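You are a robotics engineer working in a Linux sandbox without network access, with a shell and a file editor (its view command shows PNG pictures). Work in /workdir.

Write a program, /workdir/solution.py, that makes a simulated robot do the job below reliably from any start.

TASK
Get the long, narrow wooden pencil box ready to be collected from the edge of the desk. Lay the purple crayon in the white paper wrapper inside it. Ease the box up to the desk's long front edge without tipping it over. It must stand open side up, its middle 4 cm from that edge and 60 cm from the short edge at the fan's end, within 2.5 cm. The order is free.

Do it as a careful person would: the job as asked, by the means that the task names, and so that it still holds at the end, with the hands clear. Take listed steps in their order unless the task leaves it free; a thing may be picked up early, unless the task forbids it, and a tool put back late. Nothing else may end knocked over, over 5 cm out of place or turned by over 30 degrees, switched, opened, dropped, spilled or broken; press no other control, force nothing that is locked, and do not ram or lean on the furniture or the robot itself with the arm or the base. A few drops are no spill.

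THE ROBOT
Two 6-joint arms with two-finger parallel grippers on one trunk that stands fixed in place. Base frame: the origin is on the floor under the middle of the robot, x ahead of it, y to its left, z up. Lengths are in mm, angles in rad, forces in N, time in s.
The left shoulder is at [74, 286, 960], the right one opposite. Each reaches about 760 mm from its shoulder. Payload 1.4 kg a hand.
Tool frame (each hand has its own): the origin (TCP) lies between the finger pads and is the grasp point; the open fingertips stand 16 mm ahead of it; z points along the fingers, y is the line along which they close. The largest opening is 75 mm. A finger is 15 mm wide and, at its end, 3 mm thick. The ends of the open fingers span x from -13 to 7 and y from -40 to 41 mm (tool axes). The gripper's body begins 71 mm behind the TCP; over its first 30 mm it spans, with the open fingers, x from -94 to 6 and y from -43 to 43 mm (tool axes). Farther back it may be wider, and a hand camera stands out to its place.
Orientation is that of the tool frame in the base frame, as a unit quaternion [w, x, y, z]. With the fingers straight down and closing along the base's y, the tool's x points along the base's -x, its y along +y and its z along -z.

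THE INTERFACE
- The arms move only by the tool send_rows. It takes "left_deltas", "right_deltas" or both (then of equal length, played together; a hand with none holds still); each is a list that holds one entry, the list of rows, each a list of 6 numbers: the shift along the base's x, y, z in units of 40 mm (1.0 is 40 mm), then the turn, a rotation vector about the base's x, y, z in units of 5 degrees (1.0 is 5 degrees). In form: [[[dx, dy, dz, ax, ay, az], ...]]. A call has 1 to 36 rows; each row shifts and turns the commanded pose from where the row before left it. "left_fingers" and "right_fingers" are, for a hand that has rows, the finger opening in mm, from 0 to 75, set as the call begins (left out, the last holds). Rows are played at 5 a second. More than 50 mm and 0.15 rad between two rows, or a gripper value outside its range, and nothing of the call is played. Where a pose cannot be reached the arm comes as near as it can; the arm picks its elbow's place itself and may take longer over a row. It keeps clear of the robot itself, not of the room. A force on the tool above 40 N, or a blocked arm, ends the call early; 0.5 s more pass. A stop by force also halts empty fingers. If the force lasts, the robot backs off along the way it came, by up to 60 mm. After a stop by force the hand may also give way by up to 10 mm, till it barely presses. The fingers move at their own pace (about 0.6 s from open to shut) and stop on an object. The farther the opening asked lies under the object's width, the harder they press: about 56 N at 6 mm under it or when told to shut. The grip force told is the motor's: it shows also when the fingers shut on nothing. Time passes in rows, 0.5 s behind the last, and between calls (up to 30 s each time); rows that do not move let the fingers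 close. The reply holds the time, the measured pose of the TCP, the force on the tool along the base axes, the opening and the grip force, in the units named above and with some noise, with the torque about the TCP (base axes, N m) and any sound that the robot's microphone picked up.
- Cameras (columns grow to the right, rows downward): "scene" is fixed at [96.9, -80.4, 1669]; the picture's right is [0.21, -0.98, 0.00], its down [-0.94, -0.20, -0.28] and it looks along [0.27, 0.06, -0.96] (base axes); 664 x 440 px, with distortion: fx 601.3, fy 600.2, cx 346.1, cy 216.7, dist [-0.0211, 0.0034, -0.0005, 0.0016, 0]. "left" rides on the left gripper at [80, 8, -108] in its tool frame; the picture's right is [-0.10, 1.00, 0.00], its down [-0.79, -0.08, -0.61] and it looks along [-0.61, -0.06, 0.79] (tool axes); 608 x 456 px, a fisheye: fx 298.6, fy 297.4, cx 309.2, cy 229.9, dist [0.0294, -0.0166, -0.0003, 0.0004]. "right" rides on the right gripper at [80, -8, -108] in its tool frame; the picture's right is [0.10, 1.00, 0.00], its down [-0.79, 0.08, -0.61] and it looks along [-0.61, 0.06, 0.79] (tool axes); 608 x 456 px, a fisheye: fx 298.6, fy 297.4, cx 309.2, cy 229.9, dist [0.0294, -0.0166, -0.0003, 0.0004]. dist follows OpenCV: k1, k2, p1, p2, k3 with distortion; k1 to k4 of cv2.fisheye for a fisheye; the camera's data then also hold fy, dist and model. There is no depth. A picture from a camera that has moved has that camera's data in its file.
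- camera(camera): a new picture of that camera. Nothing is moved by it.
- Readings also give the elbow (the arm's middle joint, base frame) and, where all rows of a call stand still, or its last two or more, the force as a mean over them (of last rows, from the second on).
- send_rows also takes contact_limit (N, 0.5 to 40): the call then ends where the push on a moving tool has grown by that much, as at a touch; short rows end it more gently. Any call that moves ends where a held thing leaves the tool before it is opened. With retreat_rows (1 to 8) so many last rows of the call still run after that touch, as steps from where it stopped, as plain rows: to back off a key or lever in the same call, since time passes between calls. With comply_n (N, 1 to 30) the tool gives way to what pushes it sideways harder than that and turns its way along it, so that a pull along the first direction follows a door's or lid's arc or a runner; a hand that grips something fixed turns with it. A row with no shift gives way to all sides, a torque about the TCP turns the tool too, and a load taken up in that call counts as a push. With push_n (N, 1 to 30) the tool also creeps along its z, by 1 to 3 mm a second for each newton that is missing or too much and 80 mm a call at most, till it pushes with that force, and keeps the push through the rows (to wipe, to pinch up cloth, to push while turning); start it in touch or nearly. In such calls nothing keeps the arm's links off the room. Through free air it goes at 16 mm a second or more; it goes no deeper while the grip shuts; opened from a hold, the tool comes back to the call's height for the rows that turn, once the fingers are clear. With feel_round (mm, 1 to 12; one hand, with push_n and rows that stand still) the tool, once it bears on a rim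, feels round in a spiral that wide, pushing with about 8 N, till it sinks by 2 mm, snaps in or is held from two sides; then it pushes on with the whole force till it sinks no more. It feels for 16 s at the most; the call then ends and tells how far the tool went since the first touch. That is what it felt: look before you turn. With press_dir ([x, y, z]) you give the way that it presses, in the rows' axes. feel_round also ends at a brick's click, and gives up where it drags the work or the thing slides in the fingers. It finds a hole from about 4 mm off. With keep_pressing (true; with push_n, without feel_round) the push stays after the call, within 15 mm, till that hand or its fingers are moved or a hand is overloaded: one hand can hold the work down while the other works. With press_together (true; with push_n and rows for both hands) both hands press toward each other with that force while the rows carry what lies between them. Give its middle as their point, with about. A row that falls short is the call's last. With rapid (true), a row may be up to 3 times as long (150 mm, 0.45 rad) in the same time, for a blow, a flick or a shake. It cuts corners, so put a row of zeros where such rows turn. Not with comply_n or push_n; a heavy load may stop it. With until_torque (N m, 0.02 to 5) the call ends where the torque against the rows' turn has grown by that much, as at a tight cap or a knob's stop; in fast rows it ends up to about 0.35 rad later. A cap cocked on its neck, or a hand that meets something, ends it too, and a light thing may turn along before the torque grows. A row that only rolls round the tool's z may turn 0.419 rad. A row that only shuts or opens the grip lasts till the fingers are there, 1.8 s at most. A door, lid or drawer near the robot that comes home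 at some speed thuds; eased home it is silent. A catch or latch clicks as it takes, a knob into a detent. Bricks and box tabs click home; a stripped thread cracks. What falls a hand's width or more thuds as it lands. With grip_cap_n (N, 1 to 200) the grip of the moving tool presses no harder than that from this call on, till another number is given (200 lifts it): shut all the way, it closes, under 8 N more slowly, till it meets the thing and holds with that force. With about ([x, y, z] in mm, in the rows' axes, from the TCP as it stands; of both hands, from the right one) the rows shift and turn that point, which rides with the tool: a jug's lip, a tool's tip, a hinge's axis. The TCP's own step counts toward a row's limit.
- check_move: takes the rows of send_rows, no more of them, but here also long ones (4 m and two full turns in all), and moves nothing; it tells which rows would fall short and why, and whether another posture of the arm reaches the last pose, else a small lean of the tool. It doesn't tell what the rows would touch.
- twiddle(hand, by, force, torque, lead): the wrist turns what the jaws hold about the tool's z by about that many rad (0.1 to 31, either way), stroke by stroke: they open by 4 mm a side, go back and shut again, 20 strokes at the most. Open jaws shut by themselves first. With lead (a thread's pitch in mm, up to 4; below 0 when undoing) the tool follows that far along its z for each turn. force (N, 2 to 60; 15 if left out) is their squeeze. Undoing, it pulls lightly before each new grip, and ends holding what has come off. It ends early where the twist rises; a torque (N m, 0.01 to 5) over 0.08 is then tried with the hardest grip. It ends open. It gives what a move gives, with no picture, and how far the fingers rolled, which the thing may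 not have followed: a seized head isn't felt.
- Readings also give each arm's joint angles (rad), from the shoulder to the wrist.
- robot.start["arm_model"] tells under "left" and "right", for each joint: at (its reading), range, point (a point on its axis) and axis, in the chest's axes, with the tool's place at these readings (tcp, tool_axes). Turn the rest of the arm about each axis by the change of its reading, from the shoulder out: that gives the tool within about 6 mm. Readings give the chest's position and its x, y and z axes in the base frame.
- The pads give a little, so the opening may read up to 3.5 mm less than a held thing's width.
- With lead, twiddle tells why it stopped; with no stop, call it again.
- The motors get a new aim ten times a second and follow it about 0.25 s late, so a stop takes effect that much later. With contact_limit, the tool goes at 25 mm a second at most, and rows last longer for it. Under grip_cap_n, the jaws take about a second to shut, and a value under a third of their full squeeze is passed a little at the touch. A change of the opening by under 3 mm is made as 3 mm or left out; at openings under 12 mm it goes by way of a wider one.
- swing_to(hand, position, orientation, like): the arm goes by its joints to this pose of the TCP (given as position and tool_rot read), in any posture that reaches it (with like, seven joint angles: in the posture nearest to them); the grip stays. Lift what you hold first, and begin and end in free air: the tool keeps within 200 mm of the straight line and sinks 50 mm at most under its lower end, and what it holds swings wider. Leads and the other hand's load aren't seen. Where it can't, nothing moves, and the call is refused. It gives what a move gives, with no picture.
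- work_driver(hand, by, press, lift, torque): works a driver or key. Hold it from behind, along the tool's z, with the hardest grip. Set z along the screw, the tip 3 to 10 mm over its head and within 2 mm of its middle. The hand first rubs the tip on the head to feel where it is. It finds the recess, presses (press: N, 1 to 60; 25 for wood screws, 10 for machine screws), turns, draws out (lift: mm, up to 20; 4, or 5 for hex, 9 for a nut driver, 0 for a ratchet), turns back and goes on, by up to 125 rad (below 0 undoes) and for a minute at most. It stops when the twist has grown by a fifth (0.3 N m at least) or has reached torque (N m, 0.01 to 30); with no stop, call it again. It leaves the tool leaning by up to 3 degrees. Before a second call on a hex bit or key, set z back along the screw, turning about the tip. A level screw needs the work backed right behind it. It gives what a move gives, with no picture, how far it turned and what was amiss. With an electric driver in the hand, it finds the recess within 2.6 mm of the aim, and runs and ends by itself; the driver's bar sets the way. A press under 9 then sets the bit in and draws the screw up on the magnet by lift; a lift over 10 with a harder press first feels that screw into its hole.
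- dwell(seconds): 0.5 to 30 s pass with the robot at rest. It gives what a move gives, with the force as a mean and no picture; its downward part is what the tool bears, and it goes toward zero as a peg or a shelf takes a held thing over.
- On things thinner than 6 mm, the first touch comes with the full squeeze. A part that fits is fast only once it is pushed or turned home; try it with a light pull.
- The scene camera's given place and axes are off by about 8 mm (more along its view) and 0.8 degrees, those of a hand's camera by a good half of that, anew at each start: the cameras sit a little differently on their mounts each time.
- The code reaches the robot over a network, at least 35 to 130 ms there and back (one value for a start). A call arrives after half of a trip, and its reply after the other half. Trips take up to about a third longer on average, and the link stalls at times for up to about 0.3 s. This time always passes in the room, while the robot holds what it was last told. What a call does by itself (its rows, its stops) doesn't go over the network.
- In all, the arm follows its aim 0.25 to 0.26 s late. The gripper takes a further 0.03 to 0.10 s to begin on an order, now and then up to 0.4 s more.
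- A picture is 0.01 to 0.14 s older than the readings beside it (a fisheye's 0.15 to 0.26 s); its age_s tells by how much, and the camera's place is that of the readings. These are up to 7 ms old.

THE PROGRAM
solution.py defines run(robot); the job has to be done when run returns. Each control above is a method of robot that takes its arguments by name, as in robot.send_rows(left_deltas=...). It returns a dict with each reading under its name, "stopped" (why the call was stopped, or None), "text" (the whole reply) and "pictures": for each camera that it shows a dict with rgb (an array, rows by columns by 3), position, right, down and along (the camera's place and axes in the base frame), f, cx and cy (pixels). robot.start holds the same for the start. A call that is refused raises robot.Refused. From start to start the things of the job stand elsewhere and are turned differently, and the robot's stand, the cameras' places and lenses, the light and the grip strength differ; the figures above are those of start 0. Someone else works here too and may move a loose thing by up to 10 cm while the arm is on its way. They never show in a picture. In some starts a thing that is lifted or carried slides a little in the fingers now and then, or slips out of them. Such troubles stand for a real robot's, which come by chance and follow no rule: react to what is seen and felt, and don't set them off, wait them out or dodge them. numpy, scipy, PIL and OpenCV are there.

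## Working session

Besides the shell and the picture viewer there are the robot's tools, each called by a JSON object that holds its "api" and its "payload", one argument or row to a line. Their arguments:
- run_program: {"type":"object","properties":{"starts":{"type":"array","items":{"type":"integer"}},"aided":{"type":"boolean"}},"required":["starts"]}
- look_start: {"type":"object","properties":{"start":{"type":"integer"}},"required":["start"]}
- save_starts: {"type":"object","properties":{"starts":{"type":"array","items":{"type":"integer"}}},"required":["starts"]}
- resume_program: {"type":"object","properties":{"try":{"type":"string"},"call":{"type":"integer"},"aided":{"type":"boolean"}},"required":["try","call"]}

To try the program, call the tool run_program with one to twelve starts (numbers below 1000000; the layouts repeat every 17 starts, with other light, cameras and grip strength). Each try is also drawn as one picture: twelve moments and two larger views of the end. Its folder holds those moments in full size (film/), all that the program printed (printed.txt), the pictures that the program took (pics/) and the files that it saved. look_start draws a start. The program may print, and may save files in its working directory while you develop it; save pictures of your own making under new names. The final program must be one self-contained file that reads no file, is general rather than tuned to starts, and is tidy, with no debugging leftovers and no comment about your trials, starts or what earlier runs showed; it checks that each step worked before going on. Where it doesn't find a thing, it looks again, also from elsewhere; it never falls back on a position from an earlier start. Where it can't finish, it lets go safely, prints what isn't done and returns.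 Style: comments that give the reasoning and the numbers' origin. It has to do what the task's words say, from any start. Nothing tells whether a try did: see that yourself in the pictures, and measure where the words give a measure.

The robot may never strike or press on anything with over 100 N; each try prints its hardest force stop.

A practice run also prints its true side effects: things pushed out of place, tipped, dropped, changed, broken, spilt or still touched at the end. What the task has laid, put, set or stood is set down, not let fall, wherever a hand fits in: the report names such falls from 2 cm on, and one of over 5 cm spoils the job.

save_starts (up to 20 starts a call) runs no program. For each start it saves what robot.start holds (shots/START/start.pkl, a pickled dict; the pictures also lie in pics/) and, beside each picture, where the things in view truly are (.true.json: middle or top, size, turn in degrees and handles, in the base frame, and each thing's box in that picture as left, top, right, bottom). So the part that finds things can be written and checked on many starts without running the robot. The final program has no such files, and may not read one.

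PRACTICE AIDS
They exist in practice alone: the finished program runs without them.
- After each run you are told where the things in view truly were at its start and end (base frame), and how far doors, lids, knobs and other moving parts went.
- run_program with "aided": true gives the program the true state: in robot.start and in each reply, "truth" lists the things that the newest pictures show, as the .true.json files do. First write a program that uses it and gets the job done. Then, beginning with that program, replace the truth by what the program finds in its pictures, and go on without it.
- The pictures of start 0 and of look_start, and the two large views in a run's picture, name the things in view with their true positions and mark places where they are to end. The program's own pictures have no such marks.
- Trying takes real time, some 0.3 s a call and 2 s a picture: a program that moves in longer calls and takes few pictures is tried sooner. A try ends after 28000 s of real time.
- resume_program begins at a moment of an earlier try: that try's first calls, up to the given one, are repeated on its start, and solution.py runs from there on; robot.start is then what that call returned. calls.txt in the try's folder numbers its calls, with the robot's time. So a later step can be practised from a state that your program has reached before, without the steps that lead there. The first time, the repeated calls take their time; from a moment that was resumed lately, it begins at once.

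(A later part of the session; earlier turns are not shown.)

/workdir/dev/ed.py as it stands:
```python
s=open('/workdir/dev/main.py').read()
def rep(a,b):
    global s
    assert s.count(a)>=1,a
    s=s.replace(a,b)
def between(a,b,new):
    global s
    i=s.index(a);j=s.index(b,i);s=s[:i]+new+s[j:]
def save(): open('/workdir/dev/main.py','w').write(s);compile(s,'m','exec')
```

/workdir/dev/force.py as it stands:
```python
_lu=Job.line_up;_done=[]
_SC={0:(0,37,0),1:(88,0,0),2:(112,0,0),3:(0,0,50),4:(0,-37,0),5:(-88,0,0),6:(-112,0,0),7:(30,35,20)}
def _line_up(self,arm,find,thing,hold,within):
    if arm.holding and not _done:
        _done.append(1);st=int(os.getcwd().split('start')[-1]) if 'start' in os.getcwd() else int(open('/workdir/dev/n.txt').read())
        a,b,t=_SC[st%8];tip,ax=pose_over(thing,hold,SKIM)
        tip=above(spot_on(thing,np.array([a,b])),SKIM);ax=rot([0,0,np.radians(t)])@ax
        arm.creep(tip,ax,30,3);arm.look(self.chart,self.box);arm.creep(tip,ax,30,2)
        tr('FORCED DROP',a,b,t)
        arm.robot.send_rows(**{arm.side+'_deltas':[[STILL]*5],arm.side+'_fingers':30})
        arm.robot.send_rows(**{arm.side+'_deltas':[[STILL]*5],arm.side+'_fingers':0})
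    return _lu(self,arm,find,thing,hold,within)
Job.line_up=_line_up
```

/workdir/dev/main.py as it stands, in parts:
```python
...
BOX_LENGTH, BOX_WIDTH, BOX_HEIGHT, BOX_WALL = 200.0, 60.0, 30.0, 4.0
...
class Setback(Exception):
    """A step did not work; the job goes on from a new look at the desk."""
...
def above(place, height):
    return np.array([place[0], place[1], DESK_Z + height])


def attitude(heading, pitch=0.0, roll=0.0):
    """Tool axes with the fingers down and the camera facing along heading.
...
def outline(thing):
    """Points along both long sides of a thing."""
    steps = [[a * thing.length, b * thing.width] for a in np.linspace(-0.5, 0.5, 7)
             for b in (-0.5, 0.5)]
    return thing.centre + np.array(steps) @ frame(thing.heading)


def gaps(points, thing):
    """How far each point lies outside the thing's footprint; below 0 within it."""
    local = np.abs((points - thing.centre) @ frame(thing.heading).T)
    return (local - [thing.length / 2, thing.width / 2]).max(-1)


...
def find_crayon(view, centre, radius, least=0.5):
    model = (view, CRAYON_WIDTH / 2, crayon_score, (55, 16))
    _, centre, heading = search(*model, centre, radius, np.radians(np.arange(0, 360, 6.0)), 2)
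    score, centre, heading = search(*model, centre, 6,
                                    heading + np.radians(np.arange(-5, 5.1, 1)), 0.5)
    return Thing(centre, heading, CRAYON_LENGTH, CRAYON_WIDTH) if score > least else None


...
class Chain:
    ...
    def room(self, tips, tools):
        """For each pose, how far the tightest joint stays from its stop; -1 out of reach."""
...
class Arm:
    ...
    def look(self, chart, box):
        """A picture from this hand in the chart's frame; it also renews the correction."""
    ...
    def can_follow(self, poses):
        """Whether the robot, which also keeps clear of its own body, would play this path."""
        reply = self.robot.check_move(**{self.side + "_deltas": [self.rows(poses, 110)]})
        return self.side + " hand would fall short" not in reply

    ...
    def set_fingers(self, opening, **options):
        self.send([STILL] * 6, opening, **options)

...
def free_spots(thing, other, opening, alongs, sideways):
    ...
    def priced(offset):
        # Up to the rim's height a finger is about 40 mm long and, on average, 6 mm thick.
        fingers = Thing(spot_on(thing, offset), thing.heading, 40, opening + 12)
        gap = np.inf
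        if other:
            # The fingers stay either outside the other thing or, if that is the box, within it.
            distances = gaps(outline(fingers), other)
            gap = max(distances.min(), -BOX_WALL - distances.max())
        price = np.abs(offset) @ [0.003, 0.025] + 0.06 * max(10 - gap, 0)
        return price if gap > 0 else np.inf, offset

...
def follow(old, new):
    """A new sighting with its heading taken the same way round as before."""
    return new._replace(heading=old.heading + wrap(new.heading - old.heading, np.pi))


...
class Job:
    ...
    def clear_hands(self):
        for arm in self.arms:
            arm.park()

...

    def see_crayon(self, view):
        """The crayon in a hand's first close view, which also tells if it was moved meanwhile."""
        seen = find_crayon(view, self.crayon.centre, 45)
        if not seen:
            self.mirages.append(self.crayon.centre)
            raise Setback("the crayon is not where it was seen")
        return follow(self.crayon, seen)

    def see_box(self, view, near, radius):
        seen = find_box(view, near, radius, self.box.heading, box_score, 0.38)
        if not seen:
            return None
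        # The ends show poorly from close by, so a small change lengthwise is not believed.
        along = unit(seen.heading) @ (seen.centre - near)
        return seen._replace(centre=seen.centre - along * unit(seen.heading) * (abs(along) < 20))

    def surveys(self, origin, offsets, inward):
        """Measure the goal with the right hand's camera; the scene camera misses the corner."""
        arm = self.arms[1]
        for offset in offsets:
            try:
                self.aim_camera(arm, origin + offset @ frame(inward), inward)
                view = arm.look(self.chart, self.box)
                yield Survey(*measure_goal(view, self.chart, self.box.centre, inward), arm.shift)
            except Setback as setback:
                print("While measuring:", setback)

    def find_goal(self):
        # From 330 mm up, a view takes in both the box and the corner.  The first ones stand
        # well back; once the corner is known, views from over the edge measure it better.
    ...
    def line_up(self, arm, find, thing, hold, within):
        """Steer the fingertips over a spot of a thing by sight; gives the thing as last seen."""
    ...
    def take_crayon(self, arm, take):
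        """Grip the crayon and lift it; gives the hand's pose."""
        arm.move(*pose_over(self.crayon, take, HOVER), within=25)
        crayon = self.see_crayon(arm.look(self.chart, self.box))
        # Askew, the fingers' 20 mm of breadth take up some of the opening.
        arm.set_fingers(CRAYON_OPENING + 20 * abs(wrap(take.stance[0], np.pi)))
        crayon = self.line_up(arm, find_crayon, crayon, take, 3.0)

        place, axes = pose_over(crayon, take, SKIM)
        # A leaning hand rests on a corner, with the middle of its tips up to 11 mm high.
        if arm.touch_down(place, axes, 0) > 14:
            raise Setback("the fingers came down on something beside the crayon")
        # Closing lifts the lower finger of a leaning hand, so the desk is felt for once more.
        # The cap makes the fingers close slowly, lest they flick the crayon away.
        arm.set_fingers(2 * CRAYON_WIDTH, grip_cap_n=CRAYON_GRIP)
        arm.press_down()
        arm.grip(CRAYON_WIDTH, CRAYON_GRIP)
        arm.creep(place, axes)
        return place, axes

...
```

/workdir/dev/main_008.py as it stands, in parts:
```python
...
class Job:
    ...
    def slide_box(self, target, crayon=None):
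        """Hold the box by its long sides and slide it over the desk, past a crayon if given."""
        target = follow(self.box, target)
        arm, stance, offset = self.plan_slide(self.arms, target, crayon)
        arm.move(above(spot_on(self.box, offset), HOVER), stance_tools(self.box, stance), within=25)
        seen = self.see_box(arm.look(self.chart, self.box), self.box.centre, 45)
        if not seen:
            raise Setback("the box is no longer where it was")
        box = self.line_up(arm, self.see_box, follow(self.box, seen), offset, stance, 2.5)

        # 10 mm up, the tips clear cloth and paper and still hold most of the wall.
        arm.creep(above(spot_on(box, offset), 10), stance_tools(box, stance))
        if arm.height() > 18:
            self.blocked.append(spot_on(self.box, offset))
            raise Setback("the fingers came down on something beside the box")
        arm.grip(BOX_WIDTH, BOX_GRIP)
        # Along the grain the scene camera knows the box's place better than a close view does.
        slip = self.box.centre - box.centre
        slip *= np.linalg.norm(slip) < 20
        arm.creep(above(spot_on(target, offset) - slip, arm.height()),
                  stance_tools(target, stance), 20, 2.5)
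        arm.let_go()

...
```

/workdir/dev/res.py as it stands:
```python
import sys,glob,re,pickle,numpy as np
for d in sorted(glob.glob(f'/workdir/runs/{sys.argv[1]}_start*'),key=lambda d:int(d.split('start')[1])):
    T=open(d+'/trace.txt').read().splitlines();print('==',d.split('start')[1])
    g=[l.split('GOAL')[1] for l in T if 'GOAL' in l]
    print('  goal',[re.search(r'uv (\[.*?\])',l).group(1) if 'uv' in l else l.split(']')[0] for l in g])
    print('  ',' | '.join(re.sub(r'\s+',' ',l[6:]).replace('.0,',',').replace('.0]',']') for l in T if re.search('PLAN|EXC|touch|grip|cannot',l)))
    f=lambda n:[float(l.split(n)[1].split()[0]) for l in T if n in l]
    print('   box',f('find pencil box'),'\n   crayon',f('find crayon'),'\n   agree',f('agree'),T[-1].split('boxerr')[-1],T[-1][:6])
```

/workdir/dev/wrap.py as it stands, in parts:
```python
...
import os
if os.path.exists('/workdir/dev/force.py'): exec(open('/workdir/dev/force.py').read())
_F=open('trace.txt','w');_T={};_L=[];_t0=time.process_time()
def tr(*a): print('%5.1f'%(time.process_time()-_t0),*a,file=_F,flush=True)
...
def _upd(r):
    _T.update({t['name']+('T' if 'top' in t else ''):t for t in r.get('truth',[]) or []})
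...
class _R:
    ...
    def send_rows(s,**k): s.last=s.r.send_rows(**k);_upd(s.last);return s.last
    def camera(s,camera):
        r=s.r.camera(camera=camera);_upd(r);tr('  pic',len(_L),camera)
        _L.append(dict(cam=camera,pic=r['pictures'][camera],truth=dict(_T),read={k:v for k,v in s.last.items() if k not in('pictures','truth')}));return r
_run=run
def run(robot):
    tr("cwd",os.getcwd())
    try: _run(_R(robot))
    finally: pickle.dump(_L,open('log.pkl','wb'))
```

```bash
cd /workdir/dev && python - <<'E'
s=open('force.py').read()
s=s.replace("st=int(os.getcwd().split('start')[-1]) if 'start' in os.getcwd() else int(open('/workdir/dev/n.txt').read())","st={310:0,354:1,551:2,281:3,279:4,318:5,484:6,313:7}.get(int(self.robot.start0),0)")
open('force.py','w').write(s)
s=open('wrap.py').read()
s=s.replace('    tr("cwd",os.getcwd())\n','').replace("def camera(s,camera):\n        r=s.r.camera(camera=camera);_upd(r);","def camera(s,camera):\n        r=s.r.camera(camera=camera);_upd(r)\n        if not hasattr(s,'start0') and 'crayon' in _T: s.start0=_T['crayon']['centre'][0]\n        ")
open('wrap.py','w').write(s)
E
tail -14 wrap.py
```

```text
_wrapm(Job,'plan_shift',lambda s,r,*a:'PLAN slide %s %s %s'%(r[0].side,r1(np.degrees(r[1].stance)),r[1].offset))
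class _R:
    def __init__(s,r): s.r=r;s.start=r.start;s.Refused=r.Refused;s.last=r.start;_upd(r.start)
    def check_move(s,**k): return s.r.check_move(**k)
    def send_rows(s,**k): s.last=s.r.send_rows(**k);_upd(s.last);return s.last
    def camera(s,camera):
        r=s.r.camera(camera=camera);_upd(r)
        if not hasattr(s,'start0') and 'crayon' in _T: s.start0=_T['crayon']['centre'][0]
        tr('  pic',len(_L),camera)
        _L.append(dict(cam=camera,pic=r['pictures'][camera],truth=dict(_T),read={k:v for k,v in s.last.items() if k not in('pictures','truth')}));return r
_run=run
def run(robot):
    try: _run(_R(robot))
    finally: pickle.dump(_L,open('log.pkl','wb'))
```

{"api": "run_program", "payload": {
  "starts": [0,1,2,3],
  "aided": true
}}

```text
start 0: the program ran to its end; ended at 268 s after 94 calls; force stops 0; side effects: none; picture: runs/024_start0/film.png
truly, at the start (base frame, mm): crayon middle [310.0, 42.0, 764.0], turned -161.0 degrees; pencil box top [449.0, -74.0, 764.0], turned 135.0 degrees; pencil box middle [449.0, -74.0, 775.0], turned 135.0 degrees; walnut desk top [389.0, 346.0, 760.0], turned 45.0 degrees; felt board eraser middle [435.0, 209.0, 776.0], turned 53.0 degrees; notepad middle [354.0, 297.0, 764.0], turned -43.0 degrees; winding key middle [480.0, 267.0, 796.0], turned to -0.0 degrees (shut 0.0, open 1440.0); music box lid middle [530.0, 318.0, 850.0], turned to -0.0 degrees (shut 0.0, open 100.0); reading record card middle [251.0, 399.0, 760.0], turned -45.0 degrees; music box middle [530.0, 318.0, 797.0], turned 45.0 degrees; coin middle [417.0, 403.0, 761.0], turned 45.0 degrees; coin middle [463.0, 414.0, 761.0], turned 75.0 degrees
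truly, at the end (base frame, mm): crayon middle [422.0, -98.0, 764.0], turned 135.0 degrees; pencil box top [449.0, -74.0, 764.0], turned 135.0 degrees; pencil box middle [449.0, -74.0, 775.0], turned 135.0 degrees; walnut desk top [389.0, 346.0, 760.0], turned 45.0 degrees; rubber stamp middle [276.0, 530.0, 799.0], turned -33.0 degrees; reading record card middle [251.0, 399.0, 760.0], turned -45.0 degrees; ink pad middle [392.0, 505.0, 767.0], turned 45.0 degrees; coin middle [417.0, 403.0, 761.0], turned 45.0 degrees; notepad middle [354.0, 297.0, 764.0], turned -43.0 degrees; ink pad lid middle [445.0, 558.0, 772.0], turned to 180.0 degrees (shut 0.0, open 180.0); coin middle [463.0, 414.0, 761.0], turned 75.0 degrees; coin middle [495.0, 452.0, 761.0], turned 105.0 degrees; music box lid middle [530.0, 318.0, 850.0], turned to -0.0 degrees (shut 0.0, open 100.0); winding key middle [480.0, 267.0, 796.0], turned to -0.0 degrees (shut 0.0, open 1440.0); money box lid middle [569.0, 555.0, 843.0], turned to -0.0 degrees (shut 0.0, open 110.0); music box middle [530.0, 318.0, 797.0], turned 45.0 degrees
truly, parts that move: winding key turns from 0 (shut) to 1440 (open) degrees: -0 at the start, -0 to -0 on the way, -0 at the end; music box lid turns from 0 (shut) to 100 (open) degrees: -0 at the start, -0 to -0 on the way, -0 at the end; dial turns from 0 (shut) to 355 (open) degrees: 0 at the start, 0 to 0 on the way, 0 at the end; ink pad lid turns from 0 (shut) to 180 (open) degrees: 180 at the start, 180 to 180 on the way, 180 at the end; money box lid turns from 0 (shut) to 110 (open) degrees: -0 at the start, -0 to -0 on the way, -0 at the end
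Setback: what the hand held has slipped out
Setback: the crayon is not where it was seen
Setback: the crayon is not where it was seen
Setback: the crayon is not where it was seen
Setback: the fingers find no room round the crayon
Setback: the fingers find no room round the crayon
Setback: the fingers find no room round the crayon
Setback: the fingers find no room round the crayon
Not done: the crayon is not in the box; the box is not at its place by the edge.

start 1: the program ran to its end; ended at 231 s after 139 calls; force stops 0; side effects: none; picture: runs/024_start1/film.png
truly, at the start (base frame, mm): crayon middle [354.0, 2.0, 764.0], turned 155.0 degrees; pencil box top [367.0, 97.0, 764.0], turned 135.0 degrees; pencil box middle [367.0, 97.0, 775.0], turned 135.0 degrees; walnut desk top [354.0, 382.0, 760.0], turned 45.0 degrees; felt board eraser middle [400.0, 244.0, 776.0], turned 53.0 degrees; notepad middle [318.0, 332.0, 764.0], turned -43.0 degrees; winding key middle [444.0, 303.0, 796.0], turned to -0.0 degrees (shut 0.0, open 1440.0); music box lid middle [495.0, 353.0, 850.0], turned to -0.0 degrees (shut 0.0, open 100.0); music box middle [495.0, 354.0, 797.0], turned 45.0 degrees; reading record card middle [216.0, 435.0, 760.0], turned -45.0 degrees; coin middle [382.0, 438.0, 761.0], turned 45.0 degrees; coin middle [428.0, 449.0, 761.0], turned 75.0 degrees; coin middle [460.0, 488.0, 761.0], turned 105.0 degrees; tumbler middle [658.0, 276.0, 806.0], turned -45.0 degrees; ink pad middle [356.0, 540.0, 767.0], turned 45.0 degrees; rubber stamp middle [240.0, 566.0, 799.0], turned -33.0 degrees
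truly, at the end (base frame, mm): crayon middle [360.0, -153.0, 768.0], turned 132.0 degrees; pencil box top [343.0, -106.0, 764.0], turned 134.0 degrees; pencil box middle [343.0, -106.0, 775.0], turned 134.0 degrees; walnut desk top [354.0, 382.0, 760.0], turned 45.0 degrees; rubber stamp middle [240.0, 566.0, 799.0], turned -33.0 degrees; reading record card middle [216.0, 435.0, 760.0], turned -45.0 degrees; ink pad middle [356.0, 540.0, 767.0], turned 45.0 degrees; coin middle [382.0, 438.0, 761.0], turned 45.0 degrees; notepad middle [318.0, 332.0, 764.0], turned -43.0 degrees; coin middle [428.0, 449.0, 761.0], turned 75.0 degrees; ink pad lid middle [410.0, 594.0, 772.0], turned to 180.0 degrees (shut 0.0, open 180.0); music box lid middle [495.0, 353.0, 850.0], turned to -0.0 degrees (shut 0.0, open 100.0); coin middle [460.0, 488.0, 761.0], turned 105.0 degrees; winding key middle [444.0, 303.0, 796.0], turned to -0.0 degrees (shut 0.0, open 1440.0); money box lid middle [534.0, 590.0, 843.0], turned to -0.0 degrees (shut 0.0, open 110.0); music box middle [495.0, 354.0, 797.0], turned 45.0 degrees
truly, parts that move: winding key turns from 0 (shut) to 1440 (open) degrees: -0 at the start, -0 to -0 on the way, -0 at the end; music box lid turns from 0 (shut) to 100 (open) degrees: -0 at the start, -0 to -0 on the way, -0 at the end; ink pad lid turns from 0 (shut) to 180 (open) degrees: 180 at the start, 180 to 180 on the way, 180 at the end; dial turns from 0 (shut) to 355 (open) degrees: 0 at the start, 0 to 0 on the way, 0 at the end; money box lid turns from 0 (shut) to 110 (open) degrees: -0 at the start, -0 to -0 on the way, -0 at the end
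Setback: what the hand held has slipped out
Done: the crayon lies in the box, and the box stands at its place by the edge.

start 2: the program ran to its end; ended at 283 s after 162 calls; force stops 0; side effects: none; picture: runs/024_start2/film.png
truly, at the start (base frame, mm): crayon middle [551.0, 123.0, 764.0], turned 116.0 degrees; pencil box top [519.0, -52.0, 764.0], turned 90.0 degrees; pencil box middle [519.0, -52.0, 775.0], turned 90.0 degrees; walnut desk top [820.0, 220.0, 760.0], turned 0.0 degrees
truly, at the end (base frame, mm): crayon middle [490.0, -112.0, 768.0], turned 85.0 degrees; pencil box top [471.0, -113.0, 764.0], turned 89.0 degrees; pencil box middle [471.0, -113.0, 775.0], turned 89.0 degrees; walnut desk top [820.0, 220.0, 760.0], turned 0.0 degrees; chalk slate middle [580.0, -550.0, 765.0], turned 0.0 degrees
truly, parts that move: winding key turns from 0 (shut) to 1440 (open) degrees: -0 at the start, -0 to -0 on the way, -0 at the end; music box lid turns from 0 (shut) to 100 (open) degrees: -0 at the start, -0 to -0 on the way, -0 at the end
Setback: a thing is no longer where it was
Setback: what the hand held has slipped out
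Done: the crayon lies in the box, and the box stands at its place by the edge.

start 3: the program ran to its end; ended at 170 s after 96 calls; force stops 0; side effects: none; picture: runs/024_start3/film.png
truly, at the start (base frame, mm): crayon middle [281.0, 124.0, 764.0], turned 1.0 degrees; pencil box top [498.0, 21.0, 764.0], turned 135.0 degrees; pencil box middle [498.0, 21.0, 775.0], turned 135.0 degrees; walnut desk top [424.0, 382.0, 760.0], turned 45.0 degrees; felt board eraser middle [470.0, 244.0, 776.0], turned 53.0 degrees; notepad middle [389.0, 332.0, 764.0], turned -43.0 degrees; winding key middle [515.0, 303.0, 796.0], turned to -0.0 degrees (shut 0.0, open 1440.0); reading record card middle [286.0, 435.0, 760.0], turned -45.0 degrees; music box lid middle [565.0, 353.0, 850.0], turned to -0.0 degrees (shut 0.0, open 100.0); music box middle [566.0, 353.0, 797.0], turned 45.0 degrees; coin middle [453.0, 438.0, 761.0], turned 45.0 degrees; coin middle [499.0, 449.0, 761.0], turned 75.0 degrees; rubber stamp middle [311.0, 566.0, 799.0], turned -33.0 degrees
truly, at the end (base frame, mm): crayon middle [413.0, -127.0, 768.0], turned -34.0 degrees; pencil box top [416.0, -112.0, 764.0], turned 134.0 degrees; pencil box middle [416.0, -112.0, 775.0], turned 134.0 degrees; walnut desk top [424.0, 382.0, 760.0], turned 45.0 degrees; rubber stamp middle [311.0, 566.0, 799.0], turned -33.0 degrees; reading record card middle [286.0, 435.0, 760.0], turned -45.0 degrees; coloured pencil middle [188.0, 563.0, 763.0], turned -135.0 degrees; coloured pencil middle [174.0, 612.0, 763.0], turned -127.0 degrees; dial middle [283.0, 693.0, 808.0], turned to 0.0 degrees (shut 0.0, open 355.0); ink pad middle [427.0, 540.0, 767.0], turned 45.0 degrees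; coloured pencil middle [135.0, 630.0, 763.0], turned -138.0 degrees; notepad middle [389.0, 332.0, 764.0], turned -43.0 degrees; reading timer middle [283.0, 693.0, 777.0], turned -45.0 degrees; coin middle [453.0, 438.0, 761.0], turned 45.0 degrees; ink pad lid middle [481.0, 594.0, 772.0], turned to 180.0 degrees (shut 0.0, open 180.0); coin middle [499.0, 449.0, 761.0], turned 75.0 degrees
truly, parts that move: winding key turns from 0 (shut) to 1440 (open) degrees: -0 at the start, -0 to -0 on the way, -0 at the end; music box lid turns from 0 (shut) to 100 (open) degrees: -0 at the start, -0 to -0 on the way, -0 at the end; dial turns from 0 (shut) to 355 (open) degrees: 0 at the start, 0 to 0 on the way, 0 at the end; ink pad lid turns from 0 (shut) to 180 (open) degrees: 180 at the start, 180 to 180 on the way, 180 at the end; top desk drawer slides from 0 (shut) to 360 (open) mm: 0 at the start, 0 to 0 on the way, 0 at the end
Setback: what the hand held has slipped out
Done: the crayon lies in the box, and the box stands at its place by the edge.
```

```bash
cd /workdir/dev && python res.py 024 | cut -c1-700; grep -v "^ *[0-9.]* *[lr] t[0-9]" ../runs/024_start0/trace.txt | grep -v "mount\|reg d" | cut -c1-170 | sed -n '/FORCED/,$p' | head -50
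```

```text
== 0
  goal ['[-0.5, 3.1]', '[0.2, 3.8]', '[0.2, 3.7]', '[-0.2, 3.6]']
   PLAN crayon right ([180, 10, 0], [0, 0]) [180, 10, 0] [24 0] |  touch h 3.4 F[0.4, 0, 3.8] |  grip o 6.8 h 3.3 | EXC Setback('what the hand held has slipped out') | PLAN slide left [180, 10, 0] [70 0] | EXC Setback('the crayon is not where it was seen') | PLAN slide right [180, 10, 0] [0 0] | EXC Setback('the crayon is not where it was seen') | PLAN slide right [180, 20, 0] [-70 0] | EXC Setback('the crayon is not where it was seen') | EXC DeadEnd('the fingers find no room round the crayon') | EXC DeadEnd('the fingers find no room round the crayon') | EXC DeadEnd('the fingers find no room round the crayon') | EXC DeadEnd('the fingers find no room round the crayon')
   box [0.9, 0.92, 0.92, 0.92, 0.87, 0.92, 0.7, 0.93, 0.63, 0.92, 0.93, 0.93, 0.92] 
   crayon [0.86, 0.86, 0.81, 0.8, 0.98, 0.2, 0.98, 0.98, 0.99, 0.24, 0.98, 0.98, 0.98, 0.33, 0.98, 0.98, 0.99, 0.98, 0.98, 0.98, 0.98, 0.98, 0.99, 0.98, 0.98, 0.99] 
   agree [0.3, 0.4, 0.4, 0.35, 0.49, 0.51, 0.56, 0.58, 0.6, 0.38, 0.58, 0.37, 0.54, 0.38, 0.38, 0.38, 0.39] 126.0 EXC DeadEnd('the fingers find no room round the crayon') 126.0 
== 1
  goal ['[0.6, 3.6]', '[0.4, -0.1]', '[1.0, 3.4]', '[0.3, 0.4]']
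   PLAN crayon left ([180, 10, 0], [14, 0]) [180, 10, 0] [24 0] |  touch h 2.0 F[-2, 1.2, 5.1] |  grip o 6.6 h 1.7 | EXC Setback('what the hand held has slipped out') | PLAN crayon left ([180, 10, 0], [-26, 4]) [180, 10, 0] [0 0] |  touch h 6.8 F[0.5, -1.3, 4.8] |  grip o 7.0 h 7.0 |  touch h 6.1 F[0.7, -0.2, 4.9] | PLAN slide left [180, 10, 0] [0 0] |  grip o 59.7 h 8.1 |  touch h 9.8 F[-1.5, 5.7, 4.6]
   box [0.83, 0.83, 0.83, 0.85, 0.4, 0.82, 0.81, 0.65, 0.9] 
   crayon [0.95, 0.94, 0.93, 0.93, 0.93, 0.86, 0.84, 0.84, 0.93, 0.74] 
   agree [0.47, 0.5, 0.5, 0.42, 0.48, 0.37, 0.41, 0.51, 0.55, 0.48, 0.46, 0.51, 0.51, 0.57, 0.49]  [5.4, 1.2]  61.7 
== 2
  goal ['[1.0, 3.4]', '[1.6, 5.1]', '[1.8, 5.2]', '[1.5, 5.1]']
   PLAN crayon left ([180, 20, 0], [0, 0]) [180, 20, 10] [24 0] | EXC Setback('a thing is no longer where it was') | PLAN crayon left ([180, 10, 0], [0, 0]) [180, 10, 20] [24 0] |  touch h 3.3 F[-0.8, 0.4, 4.3] |  grip o 6.8 h 3.5 | EXC Setback('what the hand held has slipped out') | PLAN crayon left ([180, 20, 0], [26, 0]) [180, 20, 10] [24 0] |  touch h 4.6 F[-3.5, 0.8, 3.1] |  grip o 7.1 h 4.7 |  touch h 9.4 F[-0.4, 0.4, 4.4] | PLAN slide right [0, 20, 0] [0 0] |  grip o 59.8 h 6.7 |  touch h 4.1 F[0.1, 0.1, 4.7]
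   box [0.77, 0.77, 0.77, 0.78, 0.77, 0.52, 0.81, 0.64, 0.61, 0.63, 0.83] 
   crayon [0.92, 0.92, 0.96, 0.08, 0.93, 0.97, 0.98, 0.93, 0.77, 0.71, 0.74, 0.71, 0.75, 0.7, 0.89, 0.79] 
   agree [0.33, 0.52, 0.53, 0.45, 0.5, 0.37, 0.43, 0.37, 0.42, 0.42, 0.45, 0.46, 0.48, 0.46, 0.48, 0.45, 0.42, 0.38, 0.45, 0.44, 0.43]  [6.8, 2.3]  84.5 
== 3
  goal ['[0.9, 1.2]', '[1.1, 1.8]', '[1.0, 1.8]', '[0.9, 1.9]']
   PLAN crayon left ([0, 10, 0], [0, 0]) [180, 10, 0] [24 0] |  touch h 3.2 F[-0.6, 0.2, 6.5] |  grip o 6.7 h 3.0 | EXC Setback('what the hand held has slipped out') | PLAN slide left [180, 20, 0] [0 0] |  grip o 59.6 h 11.1 |  touch h 13.0 F[4.7, -3.4, 5]
   box [0.84, 0.85, 0.85, 0.87, 0.67, 0.67, 0.89] 
   crayon [0.95, 0.95, 0.96, 0.96, 0.9, 0.88] 
   agree [0.34, 0.34, 0.42, 0.33, 0.56, 0.54, 0.54, 0.51, 0.59, 0.49]  [2.9, -6.8]  53.1 
 38.8 FORCED DROP 0 37 0
 38.8 EXC Setback('what the hand held has slipped out')
 38.8   pic 10 scene
 39.4    find pencil box 0.92 [449.0, -72.8] 135.3 vs truth [0.0, 1.2] 0.3
 42.9    find crayon 0.98 [421.0, -99.5] 136.0 vs truth [-1.0, -1.5] 1.0
 42.9 STOCK lift 14.292682926829347 ['the crayon is not in the box', 'the box is not at its place by the edge'] boxerr [105.3, -2.3]
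 43.4 PLAN slide left [180.0, 10.0, 0.0] [70  0]
 43.4   pic 11 left
 45.1   look shift [3.3, 22.0, -6.2] turn [3.8, 5.3, 1.8] h 95.2
 45.4    find pencil box 0.87 [448.0, -71.8] 134.8 vs truth [-1.0, 2.2] -0.2
 45.7    find crayon 0.20 [416.2, -148.7] 37.0 vs truth [-5.8, -50.7] 82.0
 45.7 EXC Setback('the crayon is not where it was seen')
 45.7   pic 12 scene
 46.3    find pencil box 0.92 [449.0, -72.8] 135.3 vs truth [0.0, 1.2] 0.3
 49.7    find crayon 0.98 [421.4, -99.2] 136.0 vs truth [-0.6, -1.2] 1.0
 50.0    find crayon 0.98 [421.4, -99.7] 136.0 vs truth [-0.6, -1.7] 1.0
 50.0   pic 13 right
 55.3   look shift [2.3, 3.8, 3.9] turn [0.9, -1.9, -2.9] h 226.3
 58.7    find crayon 0.99 [421.6, -100.0] 133.0 vs truth [-0.4, -2.0] -2.0
 58.7 STOCK lift 14.292682926829347 ['the crayon is not in the box', 'the box is not at its place by the edge'] boxerr [105.3, -2.3]
 59.1 PLAN slide right [180.0, 10.0, 0.0] [0 0]
 59.1   pic 14 right
 60.4   look shift [1.1, 3.7, 1.8] turn [0.7, -1.9, -2.9] h 102.8
 60.7    find pencil box 0.70 [446.8, -71.5] 135.3 vs truth [-2.2, 2.5] 0.3
 61.0    find crayon 0.24 [428.4, -91.2] 148.0 vs truth [6.4, 6.8] 13.0
 61.0 EXC Setback('the crayon is not where it was seen')
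 61.0   pic 15 scene
 61.6    find pencil box 0.93 [449.0, -72.8] 135.3 vs truth [0.0, 1.2] 0.3
 65.0    find crayon 0.98 [421.0, -99.6] 137.0 vs truth [-1.0, -1.6] 2.0
 65.3    find crayon 0.98 [421.0, -99.4] 137.0 vs truth [-1.0, -1.4] 2.0
 65.3   pic 16 right
 70.3   look shift [2.6, 3.6, 3.5] turn [1.0, -1.9, -2.9] h 225.4
 73.7    find crayon 0.98 [420.9, -100.7] 135.0 vs truth [-1.1, -2.7] 0.0
 73.7 STOCK lift 14.292682926829347 ['the crayon is not in the box', 'the box is not at its place by the edge'] boxerr [105.3, -2.3]
 73.9 PLAN slide right [180.0, 20.0, 0.0] [-70   0]
 73.9   pic 17 right
 75.1   look shift [2.7, 4.7, 2.9] turn [1.0, -1.5, -2.7] h 99.2
 75.4    find pencil box 0.63 [448.2, -71.0] 134.8 vs truth [-0.8, 3.0] -0.2
 75.7    find crayon 0.33 [452.0, -113.9] 137.0 vs truth [30.0, -15.9] 2.0
 75.7 EXC Setback('the crayon is not where it was seen')
 75.7   pic 18 scene
 76.3    find pencil box 0.92 [449.0, -72.8] 135.3 vs truth [0.0, 1.2] 0.3
 79.6    find crayon 0.98 [421.0, -99.5] 136.0 vs truth [-1.0, -1.5] 1.0
 79.9    find crayon 0.98 [421.0, -99.3] 136.0 vs truth [-1.0, -1.3] 1.0
 80.0   pic 19 right
 85.0   look shift [3.3, 2.5, 3.5] turn [1.0, -1.9, -2.8] h 226.5
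 88.3    find crayon 0.99 [422.7, -100.4] 133.0 vs truth [0.7, -2.4] -2.0
 88.3 STOCK lift 14.292682926829347 ['the crayon is not in the box', 'the box is not at its place by the edge'] boxerr [105.3, -2.3]
 88.3 EXC DeadEnd('the fingers find no room round the crayon')
 88.3   pic 20 scene
```

```bash
cd /workdir/dev && python - <<'E'
from ed import *
rep('''        view = arm.look(self.chart, self.box)
        seen = self.see_box(view, self.box.centre, 45)
        if not seen:
            raise Setback("the box is not where it was seen")
        if crayon:
            self.see_crayon(view)
''','''        seen = self.see_box(arm.look(self.chart, self.box), self.box.centre, 45)
        if not seen:
            raise Setback("the box is not where it was seen")
''')
rep('''            gap = max(distances.min(), -BOX_WALL - distances.max())
''','''            outside = min(distances.min(), gaps(outline(other), fingers).min())
            gap = max(outside, -BOX_WALL - distances.max())
''')
between('    def see_crayon(self, view):','    def see_box(','')
rep('''        crayon = self.see_crayon(arm.look(self.chart, self.box))
''','''        seen = find_crayon(arm.look(self.chart, self.box), self.crayon.centre, 45)
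        if not seen:
            self.mirages.append(self.crayon.centre)
            raise Setback("the crayon is not where it was seen")
''')
rep('''        crayon = self.line_up(arm, find_crayon, crayon, take, 3.0)''','''        crayon = self.line_up(arm, find_crayon, follow(self.crayon, seen), take, 3.0)''')
save()
E
```

```text
(no output)
```

{"api": "run_program", "payload": {
  "starts": [0,4,6,13,11],
  "aided": true
}}

```text
start 0: the program ran to its end; ended at 263 s after 158 calls; force stops 0; side effects: none; picture: runs/025_start0/film.png
truly, at the start (base frame, mm): crayon middle [310.0, 42.0, 764.0], turned -161.0 degrees; pencil box top [449.0, -74.0, 764.0], turned 135.0 degrees; pencil box middle [449.0, -74.0, 775.0], turned 135.0 degrees; walnut desk top [389.0, 346.0, 760.0], turned 45.0 degrees; felt board eraser middle [435.0, 209.0, 776.0], turned 53.0 degrees; notepad middle [354.0, 297.0, 764.0], turned -43.0 degrees; winding key middle [480.0, 267.0, 796.0], turned to -0.0 degrees (shut 0.0, open 1440.0); music box lid middle [530.0, 318.0, 850.0], turned to -0.0 degrees (shut 0.0, open 100.0); reading record card middle [251.0, 399.0, 760.0], turned -45.0 degrees; music box middle [530.0, 318.0, 797.0], turned 45.0 degrees; coin middle [417.0, 403.0, 761.0], turned 45.0 degrees; coin middle [463.0, 414.0, 761.0], turned 75.0 degrees
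truly, at the end (base frame, mm): crayon middle [337.0, -139.0, 768.0], turned 135.0 degrees; pencil box top [369.0, -148.0, 764.0], turned 135.0 degrees; pencil box middle [369.0, -148.0, 775.0], turned 135.0 degrees; walnut desk top [389.0, 346.0, 760.0], turned 45.0 degrees; rubber stamp middle [276.0, 530.0, 799.0], turned -33.0 degrees; reading record card middle [251.0, 399.0, 760.0], turned -45.0 degrees; ink pad middle [392.0, 505.0, 767.0], turned 45.0 degrees; coin middle [417.0, 403.0, 761.0], turned 45.0 degrees; notepad middle [354.0, 297.0, 764.0], turned -43.0 degrees; ink pad lid middle [445.0, 558.0, 772.0], turned to 180.0 degrees (shut 0.0, open 180.0); coin middle [463.0, 414.0, 761.0], turned 75.0 degrees; coin middle [495.0, 452.0, 761.0], turned 105.0 degrees; music box lid middle [530.0, 318.0, 850.0], turned to -0.0 degrees (shut 0.0, open 100.0); winding key middle [480.0, 267.0, 796.0], turned to -0.0 degrees (shut 0.0, open 1440.0); money box lid middle [569.0, 555.0, 843.0], turned to -0.0 degrees (shut 0.0, open 110.0); music box middle [530.0, 318.0, 797.0], turned 45.0 degrees
truly, parts that move: winding key turns from 0 (shut) to 1440 (open) degrees: -0 at the start, -0 to -0 on the way, -0 at the end; music box lid turns from 0 (shut) to 100 (open) degrees: -0 at the start, -0 to -0 on the way, -0 at the end; dial turns from 0 (shut) to 355 (open) degrees: 0 at the start, 0 to 0 on the way, 0 at the end; ink pad lid turns from 0 (shut) to 180 (open) degrees: 180 at the start, 180 to 180 on the way, 180 at the end; money box lid turns from 0 (shut) to 110 (open) degrees: -0 at the start, -0 to -0 on the way, -0 at the end
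Setback: what the hand held has slipped out
Done: the crayon lies in the box, and the box stands at its place by the edge.

start 4: the program ran to its end; ended at 253 s after 159 calls; force stops 0; side effects: none; picture: runs/025_start4/film.png
truly, at the start (base frame, mm): crayon middle [279.0, 259.0, 764.0], turned 4.0 degrees; pencil box top [372.0, 93.0, 764.0], turned 135.0 degrees; pencil box middle [372.0, 93.0, 775.0], turned 135.0 degrees; walnut desk top [389.0, 417.0, 760.0], turned 45.0 degrees; felt board eraser middle [435.0, 279.0, 776.0], turned 53.0 degrees; notepad middle [354.0, 368.0, 764.0], turned -43.0 degrees; winding key middle [480.0, 338.0, 796.0], turned to -0.0 degrees (shut 0.0, open 1440.0); music box lid middle [530.0, 388.0, 850.0], turned to -0.0 degrees (shut 0.0, open 100.0); music box middle [530.0, 389.0, 797.0], turned 45.0 degrees; reading record card middle [251.0, 470.0, 760.0], turned -45.0 degrees; coin middle [417.0, 474.0, 761.0], turned 45.0 degrees; coin middle [463.0, 484.0, 761.0], turned 75.0 degrees; coin middle [495.0, 523.0, 761.0], turned 105.0 degrees; ink pad middle [392.0, 576.0, 767.0], turned 45.0 degrees; rubber stamp middle [276.0, 601.0, 799.0], turned -33.0 degrees; tumbler middle [693.0, 311.0, 806.0], turned -45.0 degrees
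truly, at the end (base frame, mm): crayon middle [398.0, -84.0, 768.0], turned -45.0 degrees; pencil box top [376.0, -68.0, 764.0], turned 134.0 degrees; pencil box middle [376.0, -68.0, 775.0], turned 134.0 degrees; walnut desk top [389.0, 417.0, 760.0], turned 45.0 degrees; reading record card middle [251.0, 470.0, 760.0], turned -45.0 degrees; rubber stamp middle [276.0, 601.0, 799.0], turned -33.0 degrees; notepad middle [354.0, 368.0, 764.0], turned -43.0 degrees; coloured pencil middle [153.0, 598.0, 763.0], turned -135.0 degrees; coin middle [417.0, 474.0, 761.0], turned 45.0 degrees; ink pad middle [392.0, 576.0, 767.0], turned 45.0 degrees; coloured pencil middle [139.0, 648.0, 763.0], turned -127.0 degrees; dial middle [248.0, 728.0, 808.0], turned to 0.0 degrees (shut 0.0, open 355.0); coin middle [463.0, 484.0, 761.0], turned 75.0 degrees; music box lid middle [530.0, 388.0, 850.0], turned to -0.0 degrees (shut 0.0, open 100.0); winding key middle [480.0, 338.0, 796.0], turned to -0.0 degrees (shut 0.0, open 1440.0); ink pad lid middle [445.0, 629.0, 772.0], turned to 180.0 degrees (shut 0.0, open 180.0)
truly, parts that move: winding key turns from 0 (shut) to 1440 (open) degrees: -0 at the start, -0 to -0 on the way, -0 at the end; music box lid turns from 0 (shut) to 100 (open) degrees: -0 at the start, -0 to -0 on the way, -0 at the end; dial turns from 0 (shut) to 355 (open) degrees: 0 at the start, 0 to 0 on the way, 0 at the end; ink pad lid turns from 0 (shut) to 180 (open) degrees: 180 at the start, 180 to 180 on the way, 180 at the end
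Setback: what the hand held has slipped out
Done: the crayon lies in the box, and the box stands at its place by the edge.

start 6: the program ran to its end; ended at 173 s after 110 calls; force stops 0; side effects: none; picture: runs/025_start6/film.png
truly, at the start (base frame, mm): crayon middle [318.0, 194.0, 764.0], turned 76.0 degrees; pencil box top [398.0, -53.0, 764.0], turned 135.0 degrees; pencil box middle [398.0, -53.0, 775.0], turned 135.0 degrees; walnut desk top [389.0, 346.0, 760.0], turned 45.0 degrees; felt board eraser middle [435.0, 209.0, 776.0], turned 53.0 degrees; notepad middle [354.0, 297.0, 764.0], turned -43.0 degrees; winding key middle [480.0, 267.0, 796.0], turned to -0.0 degrees (shut 0.0, open 1440.0); music box lid middle [530.0, 318.0, 850.0], turned to -0.0 degrees (shut 0.0, open 100.0); music box middle [530.0, 318.0, 797.0], turned 45.0 degrees; reading record card middle [251.0, 399.0, 760.0], turned -45.0 degrees; coin middle [417.0, 403.0, 761.0], turned 45.0 degrees; coin middle [463.0, 414.0, 761.0], turned 75.0 degrees; tumbler middle [693.0, 240.0, 806.0], turned -45.0 degrees; coin middle [495.0, 452.0, 761.0], turned 105.0 degrees
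truly, at the end (base frame, mm): crayon middle [401.0, -173.0, 768.0], turned -47.0 degrees; pencil box top [375.0, -145.0, 764.0], turned 134.0 degrees; pencil box middle [375.0, -145.0, 775.0], turned 134.0 degrees; walnut desk top [389.0, 346.0, 760.0], turned 45.0 degrees; rubber stamp middle [276.0, 530.0, 799.0], turned -33.0 degrees; reading record card middle [251.0, 399.0, 760.0], turned -45.0 degrees; coloured pencil middle [153.0, 527.0, 763.0], turned -135.0 degrees; ink pad middle [392.0, 505.0, 767.0], turned 45.0 degrees; reading timer middle [248.0, 658.0, 777.0], turned -45.0 degrees; coin middle [417.0, 403.0, 761.0], turned 45.0 degrees; ink pad lid middle [445.0, 558.0, 772.0], turned to 180.0 degrees (shut 0.0, open 180.0); notepad middle [354.0, 297.0, 764.0], turned -43.0 degrees; coin middle [463.0, 414.0, 761.0], turned 75.0 degrees; coin middle [495.0, 452.0, 761.0], turned 105.0 degrees; music box lid middle [530.0, 318.0, 850.0], turned to -0.0 degrees (shut 0.0, open 100.0); money box lid middle [569.0, 555.0, 843.0], turned to -0.0 degrees (shut 0.0, open 110.0)
truly, parts that move: winding key turns from 0 (shut) to 1440 (open) degrees: -0 at the start, -0 to -0 on the way, -0 at the end; music box lid turns from 0 (shut) to 100 (open) degrees: -0 at the start, -0 to -0 on the way, -0 at the end; ink pad lid turns from 0 (shut) to 180 (open) degrees: 180 at the start, 180 to 180 on the way, 180 at the end; dial turns from 0 (shut) to 355 (open) degrees: 0 at the start, 0 to 0 on the way, 0 at the end; top desk drawer slides from 0 (shut) to 360 (open) mm: 0 at the start, 0 to 0 on the way, 0 at the end; money box lid turns from 0 (shut) to 110 (open) degrees: -0 at the start, -0 to -0 on the way, -0 at the end
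Setback: what the hand held has slipped out
Done: the crayon lies in the box, and the box stands at its place by the edge.

start 13: the program ran to its end; ended at 220 s after 141 calls; force stops 0; side effects: none; picture: runs/025_start13/film.png
truly, at the start (base frame, mm): crayon middle [484.0, 78.0, 764.0], turned -50.0 degrees; pencil box top [429.0, -79.0, 764.0], turned 135.0 degrees; pencil box middle [429.0, -79.0, 775.0], turned 135.0 degrees; walnut desk top [389.0, 346.0, 760.0], turned 45.0 degrees; rubber stamp middle [276.0, 530.0, 799.0], turned -33.0 degrees; reading record card middle [251.0, 399.0, 760.0], turned -45.0 degrees; ink pad middle [392.0, 505.0, 767.0], turned 45.0 degrees; coin middle [417.0, 403.0, 761.0], turned 45.0 degrees; notepad middle [354.0, 297.0, 764.0], turned -43.0 degrees; coloured pencil middle [153.0, 527.0, 763.0], turned -135.0 degrees; dial middle [248.0, 658.0, 808.0], turned to 0.0 degrees (shut 0.0, open 355.0); coin middle [463.0, 414.0, 761.0], turned 75.0 degrees; ink pad lid middle [445.0, 558.0, 772.0], turned to 180.0 degrees (shut 0.0, open 180.0); coloured pencil middle [139.0, 577.0, 763.0], turned -127.0 degrees; reading timer middle [248.0, 658.0, 777.0], turned -45.0 degrees; music box lid middle [530.0, 318.0, 850.0], turned to -0.0 degrees (shut 0.0, open 100.0)
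truly, at the end (base frame, mm): crayon middle [345.0, -145.0, 768.0], turned -47.0 degrees; pencil box top [372.0, -148.0, 764.0], turned 134.0 degrees; pencil box middle [372.0, -148.0, 775.0], turned 134.0 degrees; walnut desk top [389.0, 346.0, 760.0], turned 45.0 degrees; rubber stamp middle [276.0, 530.0, 799.0], turned -33.0 degrees; reading record card middle [251.0, 399.0, 760.0], turned -45.0 degrees; ink pad middle [392.0, 505.0, 767.0], turned 45.0 degrees; coloured pencil middle [139.0, 577.0, 763.0], turned -127.0 degrees; coloured pencil middle [100.0, 595.0, 763.0], turned -138.0 degrees; coin middle [417.0, 403.0, 761.0], turned 45.0 degrees; ink pad lid middle [445.0, 558.0, 772.0], turned to 180.0 degrees (shut 0.0, open 180.0); notepad middle [354.0, 297.0, 764.0], turned -43.0 degrees; coin middle [463.0, 414.0, 761.0], turned 75.0 degrees; coin middle [495.0, 452.0, 761.0], turned 105.0 degrees; coloured pencil middle [481.0, 694.0, 828.0], turned 134.0 degrees; music box lid middle [530.0, 318.0, 850.0], turned to -0.0 degrees (shut 0.0, open 100.0)
truly, parts that move: dial turns from 0 (shut) to 355 (open) degrees: 0 at the start, 0 to 0 on the way, 0 at the end; ink pad lid turns from 0 (shut) to 180 (open) degrees: 180 at the start, 180 to 180 on the way, 180 at the end; music box lid turns from 0 (shut) to 100 (open) degrees: -0 at the start, -0 to -0 on the way, -0 at the end; winding key turns from 0 (shut) to 1440 (open) degrees: -0 at the start, -0 to -0 on the way, -0 at the end; top desk drawer slides from 0 (shut) to 360 (open) mm: 0 at the start, 0 to 0 on the way, 0 at the end
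Setback: what the hand held has slipped out
Done: the crayon lies in the box, and the box stands at its place by the edge.

start 11: the program ran to its end; ended at 270 s after 170 calls; force stops 0; side effects: none; picture: runs/025_start11/film.png
truly, at the start (base frame, mm): crayon middle [313.0, 71.0, 764.0], turned -103.0 degrees; pencil box top [460.0, 20.0, 764.0], turned 135.0 degrees; pencil box middle [460.0, 20.0, 775.0], turned 135.0 degrees; walnut desk top [424.0, 382.0, 760.0], turned 45.0 degrees; felt board eraser middle [470.0, 244.0, 776.0], turned 53.0 degrees; notepad middle [389.0, 332.0, 764.0], turned -43.0 degrees; winding key middle [515.0, 303.0, 796.0], turned to -0.0 degrees (shut 0.0, open 1440.0); music box lid middle [565.0, 353.0, 850.0], turned to -0.0 degrees (shut 0.0, open 100.0); reading record card middle [286.0, 435.0, 760.0], turned -45.0 degrees; music box middle [566.0, 353.0, 797.0], turned 45.0 degrees; coin middle [453.0, 438.0, 761.0], turned 45.0 degrees; coin middle [499.0, 449.0, 761.0], turned 75.0 degrees
truly, at the end (base frame, mm): crayon middle [400.0, -131.0, 768.0], turned -45.0 degrees; pencil box top [408.0, -109.0, 764.0], turned 134.0 degrees; pencil box middle [408.0, -109.0, 775.0], turned 134.0 degrees; walnut desk top [424.0, 382.0, 760.0], turned 45.0 degrees; reading record card middle [286.0, 435.0, 760.0], turned -45.0 degrees; notepad middle [389.0, 332.0, 764.0], turned -43.0 degrees; ink pad middle [427.0, 540.0, 767.0], turned 45.0 degrees; coin middle [453.0, 438.0, 761.0], turned 45.0 degrees; coin middle [499.0, 449.0, 761.0], turned 75.0 degrees; ink pad lid middle [481.0, 594.0, 772.0], turned to 180.0 degrees (shut 0.0, open 180.0); music box lid middle [565.0, 353.0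, 850.0], turned to -0.0 degrees (shut 0.0, open 100.0); winding key middle [515.0, 303.0, 796.0], turned to -0.0 degrees (shut 0.0, open 1440.0); felt board eraser middle [470.0, 244.0, 776.0], turned 53.0 degrees; music box middle [566.0, 353.0, 797.0], turned 45.0 degrees; money box lid middle [605.0, 590.0, 843.0], turned to -0.0 degrees (shut 0.0, open 110.0); coloured pencil middle [516.0, 730.0, 828.0], turned 134.0 degrees
truly, parts that move: winding key turns from 0 (shut) to 1440 (open) degrees: -0 at the start, -0 to -0 on the way, -0 at the end; music box lid turns from 0 (shut) to 100 (open) degrees: -0 at the start, -0 to -0 on the way, -0 at the end; dial turns from 0 (shut) to 355 (open) degrees: 0 at the start, 0 to 0 on the way, 0 at the end; ink pad lid turns from 0 (shut) to 180 (open) degrees: 180 at the start, 180 to 180 on the way, 180 at the end; money box lid turns from 0 (shut) to 110 (open) degrees: -0 at the start, -0 to -0 on the way, -0 at the end
Setback: what the hand held has slipped out
Done: the crayon lies in the box, and the box stands at its place by the edge.
```

```bash
cd /workdir/dev && mv force.py force_drop.py && cat > force.py <<'E'
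def run(robot):
    job=Job(robot);job.clear_hands();arm=job.arms[0];out=[]
    for op in (75,30):
      arm.set_fingers(op)
      for y in (150,):
        for hd in (0,-30,-55,-90):
          for p,r in ((-20,0),(-10,0),(0,0),(10,0),(25,0),(10,-20),(-10,-20)):
            ax=attitude(np.radians(hd),np.radians(p),np.radians(r));lo,hi=150,278
            def ok(x):
                if arm.chain.room(above([x,y],0),ax[None])[0]<0.02 : return None
                return arm.can_follow([(above([x+40,y],150),ax),(above([x,y],HOVER),ax),(above([x,y],SKIM),ax),(above([x,y],0),ax)])
            why=''
            for _ in range(5):
                m=(lo+hi)/2;o=ok(m)
                if o: hi=m
                else: lo=m;why='j' if o is None else 'c'
            pts=(ax[0]@(np.vstack([BODY,CAMERA])-TIP).T)
            out.append('op%d hd%d p%d r%d: robot %.0f%s  mine %.0f (tips %.0f body %.0f cam %.0f)'%(op,hd,p,r,hi,why,165-pts.min(),165-pts[[0,3]].min(),165-pts[[1,2,4,5]].min(),165-pts[6]))
    open('probe.txt','w').write('\n'.join(out))
E
```

```text
(no output)
```

{"api": "run_program", "payload": {
  "starts": [2],
  "aided": true
}}

```text
start 2: the program ran to its end; ended at 38 s after 283 calls; force stops 0; side effects: none; picture: runs/026_start2/film.png
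truly, at the start (base frame, mm): crayon middle [551.0, 123.0, 764.0], turned 116.0 degrees; pencil box top [519.0, -52.0, 764.0], turned 90.0 degrees; pencil box middle [519.0, -52.0, 775.0], turned 90.0 degrees; walnut desk top [820.0, 220.0, 760.0], turned 0.0 degrees
truly, at the end (base frame, mm): crayon middle [551.0, 123.0, 764.0], turned 116.0 degrees; pencil box top [519.0, -52.0, 764.0], turned 90.0 degrees; pencil box middle [519.0, -52.0, 775.0], turned 90.0 degrees; walnut desk top [820.0, 220.0, 760.0], turned 0.0 degrees; chalk slate middle [580.0, -550.0, 765.0], turned 0.0 degrees
```

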